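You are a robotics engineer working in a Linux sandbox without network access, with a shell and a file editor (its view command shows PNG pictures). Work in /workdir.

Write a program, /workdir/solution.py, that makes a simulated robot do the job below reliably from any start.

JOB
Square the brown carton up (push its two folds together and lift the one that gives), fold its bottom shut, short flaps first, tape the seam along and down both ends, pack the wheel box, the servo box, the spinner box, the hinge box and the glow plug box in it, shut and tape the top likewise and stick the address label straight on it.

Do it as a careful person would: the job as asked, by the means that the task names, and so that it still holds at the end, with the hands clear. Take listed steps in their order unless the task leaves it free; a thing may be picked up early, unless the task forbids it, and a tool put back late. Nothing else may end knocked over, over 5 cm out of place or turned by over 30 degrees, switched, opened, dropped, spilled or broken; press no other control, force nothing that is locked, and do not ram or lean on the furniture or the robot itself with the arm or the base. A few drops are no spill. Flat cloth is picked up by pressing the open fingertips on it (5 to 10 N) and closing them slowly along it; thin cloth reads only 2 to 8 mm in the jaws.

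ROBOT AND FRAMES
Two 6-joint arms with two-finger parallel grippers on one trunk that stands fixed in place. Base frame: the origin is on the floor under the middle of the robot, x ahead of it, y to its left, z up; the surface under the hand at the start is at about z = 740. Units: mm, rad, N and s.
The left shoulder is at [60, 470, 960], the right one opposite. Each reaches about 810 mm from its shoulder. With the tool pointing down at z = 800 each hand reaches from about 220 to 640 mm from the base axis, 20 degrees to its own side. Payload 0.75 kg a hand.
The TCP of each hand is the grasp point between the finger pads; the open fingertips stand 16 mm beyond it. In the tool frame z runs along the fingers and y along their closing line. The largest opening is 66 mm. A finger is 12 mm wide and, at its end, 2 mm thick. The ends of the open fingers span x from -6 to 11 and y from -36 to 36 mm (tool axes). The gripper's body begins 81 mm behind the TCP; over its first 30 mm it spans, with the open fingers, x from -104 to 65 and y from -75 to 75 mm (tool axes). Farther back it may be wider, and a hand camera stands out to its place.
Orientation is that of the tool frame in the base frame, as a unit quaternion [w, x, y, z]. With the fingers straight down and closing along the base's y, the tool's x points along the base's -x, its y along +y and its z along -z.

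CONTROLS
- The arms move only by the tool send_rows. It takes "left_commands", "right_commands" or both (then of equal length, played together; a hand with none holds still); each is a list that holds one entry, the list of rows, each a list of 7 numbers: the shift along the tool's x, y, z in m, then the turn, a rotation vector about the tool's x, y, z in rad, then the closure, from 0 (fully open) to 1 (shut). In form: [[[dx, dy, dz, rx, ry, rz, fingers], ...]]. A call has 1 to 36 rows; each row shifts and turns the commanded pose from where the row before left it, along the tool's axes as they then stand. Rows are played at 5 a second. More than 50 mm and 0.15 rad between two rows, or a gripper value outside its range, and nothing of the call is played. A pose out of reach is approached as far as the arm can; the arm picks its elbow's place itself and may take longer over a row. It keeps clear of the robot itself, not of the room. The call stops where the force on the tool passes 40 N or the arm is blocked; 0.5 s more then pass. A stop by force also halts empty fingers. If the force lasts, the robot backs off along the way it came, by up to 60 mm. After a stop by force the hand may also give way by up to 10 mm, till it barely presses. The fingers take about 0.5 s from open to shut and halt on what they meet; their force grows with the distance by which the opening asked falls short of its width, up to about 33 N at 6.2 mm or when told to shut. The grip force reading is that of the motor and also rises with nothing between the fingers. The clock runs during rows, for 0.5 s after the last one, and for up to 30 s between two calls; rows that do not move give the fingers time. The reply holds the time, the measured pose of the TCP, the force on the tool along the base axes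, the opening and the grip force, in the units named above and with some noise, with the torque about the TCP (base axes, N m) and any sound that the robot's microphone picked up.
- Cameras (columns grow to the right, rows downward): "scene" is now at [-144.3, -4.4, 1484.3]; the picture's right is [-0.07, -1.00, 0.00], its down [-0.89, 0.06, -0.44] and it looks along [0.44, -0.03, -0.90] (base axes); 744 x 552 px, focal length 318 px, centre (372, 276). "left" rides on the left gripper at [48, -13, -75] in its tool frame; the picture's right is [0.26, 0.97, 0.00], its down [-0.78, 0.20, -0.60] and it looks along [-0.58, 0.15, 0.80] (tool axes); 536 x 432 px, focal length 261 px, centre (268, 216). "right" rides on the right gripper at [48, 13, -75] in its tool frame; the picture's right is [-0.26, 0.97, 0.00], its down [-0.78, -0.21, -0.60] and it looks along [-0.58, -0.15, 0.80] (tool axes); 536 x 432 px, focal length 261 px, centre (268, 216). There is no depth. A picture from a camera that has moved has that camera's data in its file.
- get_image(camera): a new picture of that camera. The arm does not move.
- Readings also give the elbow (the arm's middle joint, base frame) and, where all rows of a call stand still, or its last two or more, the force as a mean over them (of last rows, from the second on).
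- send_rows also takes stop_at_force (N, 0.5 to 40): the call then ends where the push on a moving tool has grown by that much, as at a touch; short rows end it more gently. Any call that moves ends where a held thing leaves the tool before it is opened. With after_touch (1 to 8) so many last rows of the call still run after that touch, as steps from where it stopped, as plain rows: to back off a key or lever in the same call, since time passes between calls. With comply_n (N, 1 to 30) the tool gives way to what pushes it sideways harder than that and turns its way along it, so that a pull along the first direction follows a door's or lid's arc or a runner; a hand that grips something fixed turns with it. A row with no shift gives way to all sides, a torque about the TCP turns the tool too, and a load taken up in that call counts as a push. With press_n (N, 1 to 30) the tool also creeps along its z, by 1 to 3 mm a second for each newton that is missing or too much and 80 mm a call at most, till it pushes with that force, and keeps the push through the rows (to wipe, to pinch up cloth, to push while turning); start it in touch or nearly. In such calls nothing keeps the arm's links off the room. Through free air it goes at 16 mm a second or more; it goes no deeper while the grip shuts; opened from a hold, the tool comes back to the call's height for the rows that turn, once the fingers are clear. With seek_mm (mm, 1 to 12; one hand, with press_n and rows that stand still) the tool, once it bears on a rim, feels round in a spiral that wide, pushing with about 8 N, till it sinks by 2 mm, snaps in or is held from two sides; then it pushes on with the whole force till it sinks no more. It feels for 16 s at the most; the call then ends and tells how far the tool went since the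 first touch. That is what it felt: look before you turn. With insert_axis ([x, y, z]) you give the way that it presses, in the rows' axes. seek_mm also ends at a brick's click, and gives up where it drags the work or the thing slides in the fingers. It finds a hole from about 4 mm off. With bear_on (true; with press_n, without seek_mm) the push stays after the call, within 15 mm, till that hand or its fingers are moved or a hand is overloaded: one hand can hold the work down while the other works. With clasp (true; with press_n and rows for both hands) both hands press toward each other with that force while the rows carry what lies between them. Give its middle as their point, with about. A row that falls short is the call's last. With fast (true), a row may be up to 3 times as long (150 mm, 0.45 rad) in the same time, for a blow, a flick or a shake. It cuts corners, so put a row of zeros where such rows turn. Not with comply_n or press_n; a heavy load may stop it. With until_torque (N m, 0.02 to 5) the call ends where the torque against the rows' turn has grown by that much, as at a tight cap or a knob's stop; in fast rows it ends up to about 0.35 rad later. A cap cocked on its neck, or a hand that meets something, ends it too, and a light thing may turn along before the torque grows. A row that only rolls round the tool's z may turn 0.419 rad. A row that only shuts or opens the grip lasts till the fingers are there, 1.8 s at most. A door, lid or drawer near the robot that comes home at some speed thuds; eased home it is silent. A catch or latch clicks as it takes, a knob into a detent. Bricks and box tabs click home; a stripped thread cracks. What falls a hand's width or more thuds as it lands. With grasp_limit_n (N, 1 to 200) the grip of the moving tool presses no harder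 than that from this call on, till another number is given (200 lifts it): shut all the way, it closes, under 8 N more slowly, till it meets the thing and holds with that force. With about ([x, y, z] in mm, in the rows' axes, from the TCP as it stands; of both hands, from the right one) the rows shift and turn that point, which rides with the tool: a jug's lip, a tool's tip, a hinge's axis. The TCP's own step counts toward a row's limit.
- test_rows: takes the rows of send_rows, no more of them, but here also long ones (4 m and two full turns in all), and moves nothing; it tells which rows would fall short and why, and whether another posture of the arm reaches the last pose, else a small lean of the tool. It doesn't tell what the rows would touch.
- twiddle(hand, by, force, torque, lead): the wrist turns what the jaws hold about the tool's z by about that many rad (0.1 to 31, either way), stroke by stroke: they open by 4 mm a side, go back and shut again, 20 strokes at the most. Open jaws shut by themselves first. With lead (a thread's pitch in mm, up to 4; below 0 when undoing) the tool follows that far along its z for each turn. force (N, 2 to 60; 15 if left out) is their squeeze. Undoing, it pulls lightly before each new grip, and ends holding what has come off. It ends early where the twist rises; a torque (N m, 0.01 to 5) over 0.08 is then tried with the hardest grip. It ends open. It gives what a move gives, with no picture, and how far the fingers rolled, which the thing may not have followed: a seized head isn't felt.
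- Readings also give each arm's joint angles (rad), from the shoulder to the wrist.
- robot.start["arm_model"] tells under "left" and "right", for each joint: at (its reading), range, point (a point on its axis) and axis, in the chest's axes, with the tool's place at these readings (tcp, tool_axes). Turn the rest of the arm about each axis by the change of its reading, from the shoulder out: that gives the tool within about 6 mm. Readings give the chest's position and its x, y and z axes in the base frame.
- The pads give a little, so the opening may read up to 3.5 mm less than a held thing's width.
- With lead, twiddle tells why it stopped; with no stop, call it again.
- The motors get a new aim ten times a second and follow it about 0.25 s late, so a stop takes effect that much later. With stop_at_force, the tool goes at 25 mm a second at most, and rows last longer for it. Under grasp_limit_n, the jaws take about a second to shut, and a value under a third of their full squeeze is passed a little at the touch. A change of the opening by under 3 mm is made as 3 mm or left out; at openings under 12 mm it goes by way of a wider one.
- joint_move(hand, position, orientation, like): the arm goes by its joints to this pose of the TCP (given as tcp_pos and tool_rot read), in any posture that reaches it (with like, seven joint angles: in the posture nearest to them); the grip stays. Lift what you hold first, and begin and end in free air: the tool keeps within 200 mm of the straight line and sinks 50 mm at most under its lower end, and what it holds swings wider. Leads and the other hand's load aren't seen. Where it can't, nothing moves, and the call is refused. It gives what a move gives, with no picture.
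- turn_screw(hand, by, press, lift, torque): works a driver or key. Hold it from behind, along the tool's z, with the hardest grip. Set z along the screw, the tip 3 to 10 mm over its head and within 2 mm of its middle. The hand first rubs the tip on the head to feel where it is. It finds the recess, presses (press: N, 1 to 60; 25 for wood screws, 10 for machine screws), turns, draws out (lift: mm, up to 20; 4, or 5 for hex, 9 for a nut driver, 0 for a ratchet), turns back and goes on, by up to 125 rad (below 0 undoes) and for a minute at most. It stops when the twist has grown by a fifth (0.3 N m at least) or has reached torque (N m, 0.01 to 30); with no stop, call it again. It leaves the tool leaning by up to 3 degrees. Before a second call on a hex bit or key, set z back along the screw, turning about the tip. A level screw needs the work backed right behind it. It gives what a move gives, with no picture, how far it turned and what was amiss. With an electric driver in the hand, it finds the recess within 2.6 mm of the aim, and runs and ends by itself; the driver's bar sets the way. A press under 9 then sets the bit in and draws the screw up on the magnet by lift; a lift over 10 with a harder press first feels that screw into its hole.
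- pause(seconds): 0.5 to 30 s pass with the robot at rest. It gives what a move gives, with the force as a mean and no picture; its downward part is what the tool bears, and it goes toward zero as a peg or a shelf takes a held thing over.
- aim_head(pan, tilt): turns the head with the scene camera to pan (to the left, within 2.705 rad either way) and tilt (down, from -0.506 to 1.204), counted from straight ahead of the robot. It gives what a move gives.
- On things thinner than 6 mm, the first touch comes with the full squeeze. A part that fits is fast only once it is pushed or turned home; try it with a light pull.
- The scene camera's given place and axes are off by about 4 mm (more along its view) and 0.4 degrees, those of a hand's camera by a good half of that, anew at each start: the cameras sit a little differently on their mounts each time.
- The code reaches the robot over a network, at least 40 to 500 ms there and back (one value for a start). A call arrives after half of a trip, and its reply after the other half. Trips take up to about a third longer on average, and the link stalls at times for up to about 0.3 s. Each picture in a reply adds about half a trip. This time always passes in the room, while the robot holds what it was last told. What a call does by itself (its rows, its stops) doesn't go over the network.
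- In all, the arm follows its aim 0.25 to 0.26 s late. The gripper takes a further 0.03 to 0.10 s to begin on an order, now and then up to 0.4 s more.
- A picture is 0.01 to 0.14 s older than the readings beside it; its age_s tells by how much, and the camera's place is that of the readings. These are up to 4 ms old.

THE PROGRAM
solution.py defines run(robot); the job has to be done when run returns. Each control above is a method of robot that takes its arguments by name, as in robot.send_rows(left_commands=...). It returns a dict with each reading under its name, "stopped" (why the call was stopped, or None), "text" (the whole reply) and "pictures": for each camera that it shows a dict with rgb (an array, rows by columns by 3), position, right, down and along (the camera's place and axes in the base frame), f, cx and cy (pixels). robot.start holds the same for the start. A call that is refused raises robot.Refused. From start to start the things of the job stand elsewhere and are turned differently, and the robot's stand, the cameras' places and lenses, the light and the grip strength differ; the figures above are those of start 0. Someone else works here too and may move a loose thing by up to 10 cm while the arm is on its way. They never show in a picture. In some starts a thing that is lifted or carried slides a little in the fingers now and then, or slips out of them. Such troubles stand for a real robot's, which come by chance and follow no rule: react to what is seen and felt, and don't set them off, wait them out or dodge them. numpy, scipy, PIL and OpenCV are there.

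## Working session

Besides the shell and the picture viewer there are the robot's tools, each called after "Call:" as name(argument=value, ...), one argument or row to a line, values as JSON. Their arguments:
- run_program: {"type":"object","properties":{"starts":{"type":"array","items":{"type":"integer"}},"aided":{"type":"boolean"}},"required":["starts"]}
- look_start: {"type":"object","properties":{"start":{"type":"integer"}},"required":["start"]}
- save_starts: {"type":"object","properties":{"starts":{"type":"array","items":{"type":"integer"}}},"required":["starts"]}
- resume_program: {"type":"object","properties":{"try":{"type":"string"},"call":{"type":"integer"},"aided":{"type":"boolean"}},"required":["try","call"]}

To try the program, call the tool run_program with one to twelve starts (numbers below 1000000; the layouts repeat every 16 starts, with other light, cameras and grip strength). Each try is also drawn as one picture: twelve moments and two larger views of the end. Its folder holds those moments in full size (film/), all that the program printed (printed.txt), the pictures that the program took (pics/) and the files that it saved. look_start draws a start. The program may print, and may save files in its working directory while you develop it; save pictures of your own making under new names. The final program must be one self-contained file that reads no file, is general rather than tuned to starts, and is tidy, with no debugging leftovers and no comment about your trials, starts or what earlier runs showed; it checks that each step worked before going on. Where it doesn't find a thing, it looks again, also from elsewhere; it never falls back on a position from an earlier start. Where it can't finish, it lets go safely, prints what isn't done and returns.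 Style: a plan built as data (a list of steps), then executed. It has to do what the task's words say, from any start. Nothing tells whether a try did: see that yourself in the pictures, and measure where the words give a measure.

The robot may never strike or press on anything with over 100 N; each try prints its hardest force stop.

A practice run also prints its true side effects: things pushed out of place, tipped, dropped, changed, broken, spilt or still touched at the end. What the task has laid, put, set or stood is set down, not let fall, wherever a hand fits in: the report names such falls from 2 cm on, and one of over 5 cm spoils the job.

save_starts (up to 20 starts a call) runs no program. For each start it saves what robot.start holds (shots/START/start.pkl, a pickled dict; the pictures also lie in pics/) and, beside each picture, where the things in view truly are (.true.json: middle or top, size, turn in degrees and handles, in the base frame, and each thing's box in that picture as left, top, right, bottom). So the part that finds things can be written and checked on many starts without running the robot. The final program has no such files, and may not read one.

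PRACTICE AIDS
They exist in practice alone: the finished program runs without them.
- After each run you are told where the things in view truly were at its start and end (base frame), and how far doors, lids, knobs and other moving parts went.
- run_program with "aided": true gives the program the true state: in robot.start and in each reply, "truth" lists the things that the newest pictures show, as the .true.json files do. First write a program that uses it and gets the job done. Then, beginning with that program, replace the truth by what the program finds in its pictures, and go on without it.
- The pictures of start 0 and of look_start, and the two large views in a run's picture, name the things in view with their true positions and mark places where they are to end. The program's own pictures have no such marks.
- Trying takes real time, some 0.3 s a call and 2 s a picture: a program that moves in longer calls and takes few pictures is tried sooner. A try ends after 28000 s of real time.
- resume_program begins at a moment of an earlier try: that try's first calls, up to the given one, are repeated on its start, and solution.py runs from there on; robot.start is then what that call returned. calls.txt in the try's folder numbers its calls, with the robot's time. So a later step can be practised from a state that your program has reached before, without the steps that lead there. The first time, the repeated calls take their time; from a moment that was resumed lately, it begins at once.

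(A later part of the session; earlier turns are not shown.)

```bash
cd /workdir; ls; ls src tools dev; wc -l src/*
```

```text
dev
pics
runs
shots
solution.py
src
start0
tools
v
dev:
base0.py
cal2v.py
cal_start2.py
core.py
e10.py
e11.py
e12.py
e13.py
e14.py
e15.py
e16.py
e17.py
e18.py
e19.py
e2.py
e20.py
e21.py
e22.py
e23.py
e24.py
e25.py
e26.py
e27.py
e28.py
e29.py
e3.py
e30.py
e4.py
e5.py
e6.py
e7.py
e8.py
e9.py
harness.py
lib1.py
lib2.py
old
r1.py
r2.py
r3.py
r4.py

src:
10_core.py
20_sight.py
30_finders.py
40_cell.py
50_carton.py
60_tape.py
70_boxes.py
90_plan.py

tools:
build.py
cal.py
cal2.py
dry.py
dump.py
fric.py
geo.py
last
lay.py
mont.py
off.py
rect.py
show
surv.py
t1.py
t2.py
t3.py
views.py
  546 src/10_core.py
  377 src/20_sight.py
  113 src/30_finders.py
  188 src/40_cell.py
  296 src/50_carton.py
  144 src/60_tape.py
  178 src/70_boxes.py
   53 src/90_plan.py
 1895 total
```

```bash
cd /workdir; cat src/00*.py src/10_core.py
```

```text
from collections import namedtuple
from itertools import product

import cv2
import numpy as np
from scipy.optimize import least_squares
from scipy.spatial import cKDTree
from scipy.spatial.transform import Rotation

# Lengths are in mm, angles in rad unless a name or call says degrees. A pose is a 4x4 matrix.

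PI = np.pi
X, Y, Z = np.eye(3)
rad, deg = np.radians, np.degrees
norm = np.linalg.norm

BENCH = 740.0


class Trouble(Exception):
    """A step cannot be carried out or has not worked."""


# ---------------------------------------------------------------- geometry

def vec(*values):
    return np.array(values, float)


def unit(v):
    return np.asarray(v, float) / norm(v)


def wrap(angle, period=2 * PI):
    return (angle + period / 2) % period - period / 2


def rot(turn):
    return cv2.Rodrigues(np.asarray(turn, float))[0]


def rot_x(a):
    c, s = np.cos(a), np.sin(a)
    return np.array([[1, 0, 0], [0, c, -s], [0, s, c]])


def rot_y(a):
    c, s = np.cos(a), np.sin(a)
    return np.array([[c, 0, s], [0, 1, 0], [-s, 0, c]])


def rot_z(a):
    c, s = np.cos(a), np.sin(a)
    return np.array([[c, -s, 0], [s, c, 0], [0, 0, 1]])


def turn_of(matrix):
    return Rotation.from_matrix(matrix[:3, :3]).as_rotvec()


def pose(place=(0, 0, 0), axes=np.eye(3)):
    result = np.eye(4)
    result[:3, :3], result[:3, 3] = axes, place
    return result


def inverse(p):
    return pose(-p[:3, :3].T @ p[:3, 3], p[:3, :3].T)


def apply(p, points):
    return np.asarray(points, float) @ p[:3, :3].T + p[:3, 3]


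def shifted(p, by):
    return pose(p[:3, 3] + by, p[:3, :3])


def turned(p, turn, about):
    return pose(about, rot(turn)) @ pose(-np.asarray(about, float)) @ p


def blend(a, b, share):
    return pose(a[:3, 3] + share * (b[:3, 3] - a[:3, 3]), a[:3, :3] @ rot(share * turn_of(inverse(a) @ b)))


def gap(a, b):
    """Distance and angle between two poses."""
    return norm(a[:3, 3] - b[:3, 3]), norm(turn_of(inverse(a) @ b))


def between(keys, parts=4):
    """Rows of numbers in even steps from each key row to the next."""
    keys = np.array(keys, float)
    return [keys[0]] + [a + (b - a) * (k + 1) / parts for a, b in zip(keys, keys[1:]) for k in range(parts)]


def heading(angle):
    return vec(np.cos(angle), np.sin(angle), 0)


def yaw_of(v):
    return np.arctan2(v[1], v[0])


def tool_axes(along, x=None, y=None):
    """Tool axes with the fingers along a direction, and its x or its y as near as can be to a given one."""
    z = unit(along)
    x = unit(np.cross(y, z)) if x is None else unit(x - z * (x @ z))
    return np.column_stack([x, np.cross(z, x), z])


def tool_at(point, axes, tip=(0, 0, 0)):
    """The tool pose that puts a point of the tool (given in its own frame) at a point in the room."""
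    return pose(point - axes @ np.asarray(tip, float), axes)


def spins(angles, axis):
    """Rotation matrices about one base axis, for an array of angles."""
    i, j = (axis + 1) % 3, (axis + 2) % 3
    m = np.zeros(angles.shape + (3, 3))
    m[..., axis, axis], m[..., i, i], m[..., j, j] = 1, np.cos(angles), np.cos(angles)
    m[..., j, i], m[..., i, j] = np.sin(angles), -np.sin(angles)
    return m


def box_distance(frame, half, points):
    """Signed distance of points from a box."""
    beyond = np.abs(apply(inverse(frame), points)) - half
    return norm(np.maximum(beyond, 0), axis=-1) + np.minimum(beyond.max(-1), 0)


def block(low, high, frame=np.eye(4)):
    """A box as its frame and half sizes, from two opposite corners in some frame."""
    return frame @ pose((vec(*high) + low) / 2), (vec(*high) - low) / 2


# ---------------------------------------------------------------- one arm

STAND = block((-420, -900, 0), (178, 900, 833))
UPPER_ARM, FOREARM, HAND = vec(59.55, 0, 300), 300.0, 199.75
JOINT_LOW = vec(-3.054, -1.815, 0.035, -3.054, -1.832, -3.054)
JOINT_HIGH = vec(3.054, 1.221, 3.106, 3.054, 2.199, 3.054)
FULL_OPENING = 66.0


def hand_balls(width):
    """Balls (x, y, z, radius in the tool frame) that cover a hand."""
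    fingers = [(2, side * (width / 2 + out), z, radius) for side in (1, -1)
               for out, z, radius in ((1, 11, 9), (5, -8, 14), (10, -33, 20), (14, -61, 27))]
    rail = [(x, y, -96, 25) for x in (-12, 17) for y in (-57, -19, 19, 57)]
    cameras = [(-82, 0, -112, 40), (-45, 0, -120, 26), (48, 0, -85, 28)]
    return np.array(fingers + rail + cameras + [(0, 0, z, 42) for z in (-135, -170, -200)], float)


class Arm:
    """Kinematics, calibration and friction model of one arm. Joint vectors are as the motors read them."""

    def __init__(self, side, start):
        self.side = side
        self.sign = 1 if side == 'right' else -1
        self.shoulder = vec(*start['arm_model'][side]['point'][1]) + vec(*start['chest position']).round()
        self.errors = np.zeros(18)  # joint zeros (6), base shift and turn (6), camera shift and turn (6)
        self.take(start)
        self.restart()
        self.closure = 0.0
        self.hold(None)

    def take(self, reply):
        w, x, y, z = reply[self.side + '_tool_rot']
        self.read_pose = pose(reply[self.side + '_tcp_pos'], Rotation.from_quat([x, y, z, w]).as_matrix())
        self.joints = np.delete(reply[self.side + '_joint angles'], 2)
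        self.width = reply[self.side + '_width']

    def hold(self, name, balls=()):
        """Notes what the hand carries, and balls (x, y, z, radius in the tool frame) that cover it."""
        self.held, self.load = name, np.reshape(balls, (-1, 4))

    def restart(self):
        """The commanded pose has become the measured one."""
        self.commanded = self.read_pose.copy()
        self.aim = self.joints.copy()
        self.lean = np.zeros(6)
        self.trim = np.zeros(6)

    def chain(self, q):
        """Elbow, wrist and tool pose of the ideal arm."""
        s = self.sign
        upper = rot_z(s * q[0]) @ rot_y(q[1])
        fore = upper @ rot_y(q[2])
        elbow = self.shoulder + upper @ UPPER_ARM
        wrist = elbow + FOREARM * fore[:, 2]
        axes = fore @ rot_z(s * q[3]) @ rot_y(q[4]) @ rot_z(s * q[5])
        return elbow, wrist, pose(wrist + HAND * axes[:, 2], axes)

    def ideal(self, q):
        return self.chain(q)[2]

    def balls(self, q, width=None):
        """Centres and radii of balls that cover the arm and its load, for an array of joint vectors."""
        q, s = q + self.errors[:6], self.sign
        upper = spins(s * q[..., 0], 2) @ spins(q[..., 1], 1)
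        fore = upper @ spins(q[..., 2], 1)
        axes = fore @ spins(s * q[..., 3], 2) @ spins(q[..., 4], 1) @ spins(s * q[..., 5], 2)
        above = self.shoulder + vec(0.5, 0.75, 1)[:, None] * (upper @ UPPER_ARM)[..., None, :]
        links = above[..., -1:, :] + np.linspace(60, FOREARM, 5)[:, None] * fore[..., None, :, 2]
        hand = np.vstack([hand_balls(self.width if width is None else width), self.load])
        held = links[..., -1:, :] + (hand[:, :3] + HAND * Z) @ np.swapaxes(axes, -1, -2)
        centres = apply(self.base_error(self.errors), np.concatenate([above, links, held], -2))
        return centres, np.r_[[48] * 3, [40] * 5, hand[:, 3]]

    def base_error(self, errors):
        return shifted(turned(np.eye(4), errors[9:12], self.shoulder), errors[6:9])

    def true(self, q, errors=None):
        errors = self.errors if errors is None else errors
        return self.base_error(errors) @ self.ideal(q + errors[:6])

    @property
    def at(self):
        """Where the tool truly is."""
        return self.true(self.joints) @ inverse(self.ideal(self.joints)) @ self.read_pose

    @property
    def goal(self):
        """Where the tool is meant to be."""
        return self.true(self.aim)

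    def postures(self, target):
        """The joint vectors (wrist bent one way or the other) that put the tool at a true pose."""
        p, s = inverse(self.base_error(self.errors)) @ target, self.sign
        w = p[:3, 3] - HAND * p[:3, 2] - self.shoulder
        upper = norm(UPPER_ARM)
        cosine = (w @ w - upper ** 2 - FOREARM ** 2) / (2 * upper * FOREARM)
        if abs(cosine) > 0.995:
            return []
        bend, kink = np.arccos(cosine), np.arctan2(UPPER_ARM[0], UPPER_ARM[2])
        slope = np.arctan2(np.hypot(w[0], w[1]), w[2])
        lift = slope - np.arctan2(FOREARM * np.sin(bend), upper + FOREARM * np.cos(bend)) - kink
        m = (rot_z(yaw_of(w)) @ rot_y(lift + bend + kink)).T @ p[:3, :3]
        return [vec(s * yaw_of(w), lift, bend + kink, s * np.arctan2(k * m[1, 2], k * m[0, 2]),
                    k * np.arccos(np.clip(m[2, 2], -1, 1)), s * np.arctan2(k * m[2, 1], -k * m[2, 0]))
                - self.errors[:6] for k in (1, -1)]

    @staticmethod
    def slack(q):
        return min((q - JOINT_LOW).min(), (JOINT_HIGH - q).min())

    def follow(self, poses, q=None):
        """The joints along a run of true poses, or None where the arm cannot follow it."""
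        q, track = self.aim if q is None else q, []
        for p in poses:
            options = [q + wrap(option - q) for option in self.postures(p)]
            if not options:
                return None
            q = min(options, key=lambda option: np.abs(option - q).sum())
            if self.slack(q) < 0.02:
                return None
            track.append(q)
        return track

    def ways(self, poses):
        """The joint tracks by which the arm can follow a run of true poses, each with how awkward it is."""
        if not poses or not all(self.postures(p) for p in poses):
            return []
        dense = poses[:1] + [blend(a, b, k / 3) for a, b in zip(poses, poses[1:]) for k in (1, 2, 3)]
        tracks = filter(None, (self.follow(dense, wrap(q)) for q in self.postures(poses[0])))
        return [(self.awkwardness(np.array(track)), np.array(track)) for track in tracks]

    def awkwardness(self, track):
        travel = np.abs(np.diff(track, axis=0, prepend=[self.aim])).sum()
        cramped, straight = 0.25 - self.slack(track), 0.35 - np.abs(track[:, 4]).min()
        stretched = 0.55 - track[:, 2].min()
        return 0.3 * travel + 30 * max(0, cramped) + 30 * max(0, straight) + 15 * max(0, stretched)

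    def command_for(self, q):
        """Aims at these joints; returns the joints to command, given that each trails by its friction."""
        self.lean = np.clip(self.lean + (q - self.aim) / 0.0015, -1, 1)
        self.aim = q
        reach = norm((self.chain(q)[1] - self.shoulder)[:2])
        rising = vec(-3, 2, 0, -3, -2, -4)
        falling = vec(2, 18 + 0.048 * reach, 15, 4, 4.5, 2)
        lag = (rising + falling + self.lean * (rising - falling)) / 2000
        return np.clip(q - lag - self.trim, JOINT_LOW + 0.004, JOINT_HIGH - 0.004)


# ---------------------------------------------------------------- both arms and the head

ROW_TIME, ROWS_PER_CALL = 0.2, 36
MARGIN = 25.0


def closure_for(width):
    return float(np.clip(1 - width / FULL_OPENING, 0, 1))


def choices(**values):
    """All combinations of some named values, each with a handicap that grows the later its values are listed."""
    combinations = product(*(enumerate(listed) for listed in values.values()))
    table = [(sum(rank for rank, _ in combination), dict(zip(values, (value for _, value in combination))))
             for combination in combinations]
    return sorted(table, key=lambda entry: entry[0])


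# One way for an arm to do something: the option taken, its run of poses, its joint track and what it costs.
Way = namedtuple('Way', 'option run track cost')


def legs(ways, first, last=None):
    """Part of each arm's run."""
    return {arm: way.run[first:last] for arm, way in ways.items()}


class Body:
    """Moves the arms to true poses."""

    def __init__(self, robot):
        self.robot = robot
        self.left, self.right = Arm('left', robot.start), Arm('right', robot.start)
        self.arms = (self.left, self.right)
        self.heard = ''

    def surroundings(self):
        return {'bench': block((-500, -1500, 0), (1300, 1500, BENCH - 20)), 'own stand': STAND,
                'own head': block((-320, -150, 600), (-60, 150, 1600))}

    def obstacles(self, *touched):
        """Everything known that the hands have to keep clear of, as boxes by name."""
        return {name: box for name, box in self.surroundings().items() if name not in touched}

    def other(self, arm):
        return self.left if arm is self.right else self.right

    def call(self, control, **arguments):
        try:
            reply = getattr(self.robot, control)(**arguments)
        except self.robot.Refused as refusal:
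            raise Trouble(f'{control} was refused: {refusal}')
        if 'left_tcp_pos' in reply:
            for arm in self.arms:
                arm.take(reply)
        self.heard += ''.join(line for line in reply['text'].splitlines() if line.startswith('heard'))
        return reply

    def wait(self, seconds):
        self.call('pause', seconds=seconds)

    def go_by_joints(self, arm, q):
        target = arm.ideal(q)
        x, y, z, w = Rotation.from_matrix(target[:3, :3]).as_quat().tolist()
        reply = self.call('joint_move', hand=arm.side, position=target[:3, 3].tolist(), orientation=[w, x, y, z],
                          like=np.insert(q, 2, 0).tolist())
        arm.restart()
        if reply['stopped']:
            raise Trouble(f"the {arm.side} arm was stopped: {reply['stopped']}")
        arm.commanded = target

    def anchor(self, arm):
        """Makes the commanded pose known again, with the hand in free air."""
        self.go_by_joints(arm, arm.joints - vec(0, 0.015, 0.005, 0, 0, 0))

    def play(self, tracks, widths=None):
        """Plays joint tracks, one entry a row."""
        count = max(len(track) for track in tracks.values())
        poses, closures = {}, {}
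        for arm, track in tracks.items():
            track = list(track) + [track[-1]] * (count - len(track))
            poses[arm] = [arm.commanded] + [arm.ideal(arm.command_for(q)) for q in track]
            width = (widths or {}).get(arm)
            closures[arm] = ([arm.closure] * count if width is None else
                             [closure_for(w) for w in np.broadcast_to(width, count)])
        rows = {arm: [] for arm in tracks}
        for i in range(count):
            steps = [gap(p[i], p[i + 1]) for p in poses.values()]
            parts = int(max(max(d / 49, a / 0.147) for d, a in steps)) + 1
            for arm, p in poses.items():
                for k in range(parts):
                    step = inverse(blend(p[i], p[i + 1], k / parts)) @ blend(p[i], p[i + 1], (k + 1) / parts)
                    rows[arm].append([*(step[:3, 3] / 1000).tolist(), *turn_of(step).tolist(), closures[arm][i]])
        for first in range(0, len(rows[arm]), ROWS_PER_CALL):
            commands = {arm.side + '_commands': [rows[arm][first:first + ROWS_PER_CALL]] for arm in tracks}
            reply = self.call('send_rows', **commands)
            for arm in tracks:
                arm.closure = commands[arm.side + '_commands'][0][-1][6]
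            stop = reply['stopped'] or next((key for key in reply if 'out of reach' in key), None)
            if stop:
                for arm in tracks:
                    arm.restart()
                raise Trouble(f'a move was cut short: {stop}')
        for arm in tracks:
            arm.commanded = poses[arm][-1]

    def move(self, routes, speed=150, widths=None, dwell=0):
        """Follows routes of true poses in straight lines, the arms keeping step.
        The speed, and a hand's width, is one number or one for each pose of the route."""
        routes = {arm: [arm.goal] + (route if isinstance(route, list) else [route]) for arm, route in routes.items()}
        poses, done = {arm: [] for arm in routes}, []
        count = max(len(route) for route in routes.values()) - 1
        for i, pace in enumerate(np.broadcast_to(speed, count)):
            ends = {arm: (route[min(i, len(route) - 1)], route[min(i + 1, len(route) - 1)])
                    for arm, route in routes.items()}
            time = max(max(d / pace, a / 0.65) for d, a in (gap(*leg) for leg in ends.values()))
            shares = np.linspace(0, 1, max(1, int(np.ceil(time / ROW_TIME - 0.05))) + 1)[1:]
            done += list(i + shares)
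            for arm, leg in ends.items():
                poses[arm] += [blend(*leg, share) for share in shares]
        tracks = {arm: arm.follow(poses[arm]) for arm in routes}
        for arm, track in tracks.items():
            if track is None:
                raise Trouble(f'the {arm.side} arm cannot reach {routes[arm][-1][:3, 3].round()}')
        widths = {arm: np.interp(done + done[-1:] * dwell, 1 + np.arange(np.size(w)), np.ravel(w))
                  for arm, w in (widths or {}).items()}
        self.play({arm: track + [track[-1]] * dwell for arm, track in tracks.items()}, widths)

    def grip(self, widths, rows=4):
        self.play({arm: [arm.aim] * rows for arm in widths}, widths)

    def settle(self, *arms, within=1.2, tries=2):
        """Works off what is left between where the hands are and where they are meant to be."""
        for _ in range(tries):
            off = [arm for arm in arms if gap(arm.at, arm.goal)[0] > within]
            if not off:
                return
            for arm in off:
                miss = arm.joints - arm.aim
                moved = np.abs(miss) > 0.0012
                same_way = moved & (np.sign(-miss) == np.sign(arm.lean))
                arm.trim = np.clip(arm.trim + np.where(same_way, miss, 0), -0.06, 0.06)
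                arm.lean = np.where(moved, np.sign(-miss), arm.lean)
            self.play({arm: [arm.aim] * 2 for arm in off})

    def gaps(self, arm, track, width, obstacles, others):
        """How near an arm's track comes to each obstacle, and to the other arm on its track."""
        centres, radii = arm.balls(track, width)
        gaps = {name: (box_distance(*box, centres) - radii).min() for name, box in obstacles.items()}
        if len(others):
            far_centres, far_radii = self.other(arm).balls(np.array(others), width)
            spans = norm(centres[::3, :, None] - far_centres[::3, None], axis=-1) - radii[:, None] - far_radii
            gaps['other arm'] = spans.min()
        return gaps

    def best_way(self, arm, make, options, width, obstacles, others=()):
        """Of the runs that make(arm, **option) gives, the one that suits the arm best and leaves it most room."""
        best = None
        for handicap, option in options:
            if best and handicap + 1 > best.cost:
                break
            run = make(arm, **option)
            for awkwardness, track in arm.ways(run):
                gaps = vec(*self.gaps(arm, track, width, obstacles, others).values())
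                cost = handicap + awkwardness + 0.4 * np.maximum(0, 12 - gaps).sum()
                if gaps.min() > -12 and (best is None or cost < best.cost):
                    best = Way(option, run, track, cost)
        return best

    def choose(self, arms, make, options, width, obstacles, shared=choices()):
        """The best way for each of the arms. Two arms go in step and take the same of the shared options."""
        best, least = None, np.inf
        for handicap, common in shared:
            if handicap + 2 > least:
                break
            ways, others = {}, [self.other(arms[0]).aim] if len(arms) == 1 else ()
            for arm in arms:
                way = self.best_way(arm, make, [(h, {**o, **common}) for h, o in options], width, obstacles, others)
                if not way:
                    break
                ways[arm], others = way, way.track
            cost = handicap + sum(way.cost for way in ways.values())
            if len(ways) == len(arms) and cost < least:
                best, least = ways, cost
        if not best:
            raise Trouble(f'no way is found for the {make.__name__.replace("_", " ")}')
        return best

    def visit(self, targets, widths=None):
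        """Swings each hand that can get there to the best of some poses. Returns the arms that went."""
        ways = {arm: self.best_way(arm, lambda _, target: [target], choices(target=poses), None, self.obstacles())
                for arm, poses in targets.items()}
        ways = {arm: way for arm, way in ways.items() if way}
        if ways:
            self.swing(ways, widths)
        return list(ways)

    def detour(self, arm, end, others):
        """A short, smooth curve of joint vectors to the end that keeps clear of everything known."""
        boxes = [*self.obstacles().values(), block((-500, -1500, 0), (1300, 1500, BENCH + 55))]
        far_centres, far_radii = self.other(arm).balls(np.array(others))
        far = cKDTree(far_centres.reshape(-1, 3))

        def clearance(q):
            centres, radii = arm.balls(q)
            spans, which = far.query(centres, distance_upper_bound=150)
            gaps = [spans - np.take(far_radii, which, mode='wrap')] + [box_distance(*box, centres) for box in boxes]
            return (np.min(gaps, axis=0) - radii).min(-1)

        s = np.linspace(0, 1, 33)[:, None]
        straight = arm.aim + s * (end - arm.aim)
        bumps = np.hstack([3 * s * (1 - s) ** 2, 3 * s ** 2 * (1 - s)])
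        first, last = clearance(straight[[0, -1]])
        wanted = np.minimum(MARGIN, np.minimum(first + 150 * s, last + 150 * (1 - s))).ravel()

        def judge(bends):
            curves = straight + bumps @ bends
            short = np.maximum(0, wanted - clearance(curves))
            beyond = np.maximum(0, np.maximum(JOINT_LOW + 0.02 - curves, curves - JOINT_HIGH + 0.02))
            length = norm(np.diff(curves, axis=1) * (2, 2, 1.5, 1, 1, 1), axis=2).sum(1)
            return length + 0.04 * short.sum(1) + 0.1 * short.max(1) + 50 * beyond.sum((1, 2)), short.max(1)

        dice = np.random.default_rng(0)
        best = np.zeros((2, 6))
        for spread in (0.3, 0.7, 1.2):
            if judge(best[None])[1][0] < 6:
                return straight + bumps @ best
            middle, scatter = np.tile(vec(0, -0.3, -0.1, 0, 0, 0), (2, 1)), np.full((2, 6), spread)
            for _ in range(8):
                bends = np.concatenate([[best], middle + scatter * dice.normal(size=(31, 2, 6))])
                elite = bends[np.argsort(judge(bends)[0])[:6]]
                best, middle, scatter = elite[0], elite.mean(0), 0.5 * scatter + 0.5 * elite.std(0)
        if judge(best[None])[1][0] > MARGIN - 6:
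            raise Trouble(f'the {arm.side} arm finds no free way to {arm.true(end)[:3, 3].round()}')
        return straight + bumps @ best

    def swing(self, ways, widths=None, speed=240, turning=0.7):
        """Goes through free air to where each arm's way begins."""
        tracks = {}
        for arm, way in ways.items():
            other = self.other(arm)
            others = tracks.get(other, [other.aim, ways[other].track[0] if other in ways else other.aim])
            curve = self.detour(arm, way.track[0], others)
            poses = [arm.ideal(q) for q in curve]
            steps = np.array([gap(a, b) for a, b in zip(poses, poses[1:])]) / (speed, turning)
            times = np.maximum(steps.max(1), np.abs(np.diff(curve, axis=0)).max(1) / (1.7 * turning))
            clock = np.r_[0, np.cumsum(times + 1e-6)]
            ticks = np.linspace(0, clock[-1], int(np.ceil(clock[-1] / ROW_TIME)) + 1)
            tracks[arm] = np.column_stack([np.interp(ticks, clock, joint) for joint in curve.T])
        for arm, track in tracks.items():
            straight = np.flatnonzero(np.abs(track[:, 4]) < 0.25)
            if len(straight) and track[:, 4].min() < 0 < track[:, 4].max():
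                # Rows cannot lead a wrist through its straight position, so the robot's joint move does that stretch.
                self.play({arm: track[:straight[0] + 1]}, widths)
                self.go_by_joints(arm, track[straight[-1]])
                tracks[arm] = track[straight[-1]:]
        self.play({arm: track[min(1, len(track) - 1):] for arm, track in tracks.items()}, widths)
        for arm in ways:
            if np.abs(arm.joints - arm.aim).max() > 0.3:
                self.go_by_joints(arm, arm.aim)cat: 'src/00*.py': No such file or directory
```

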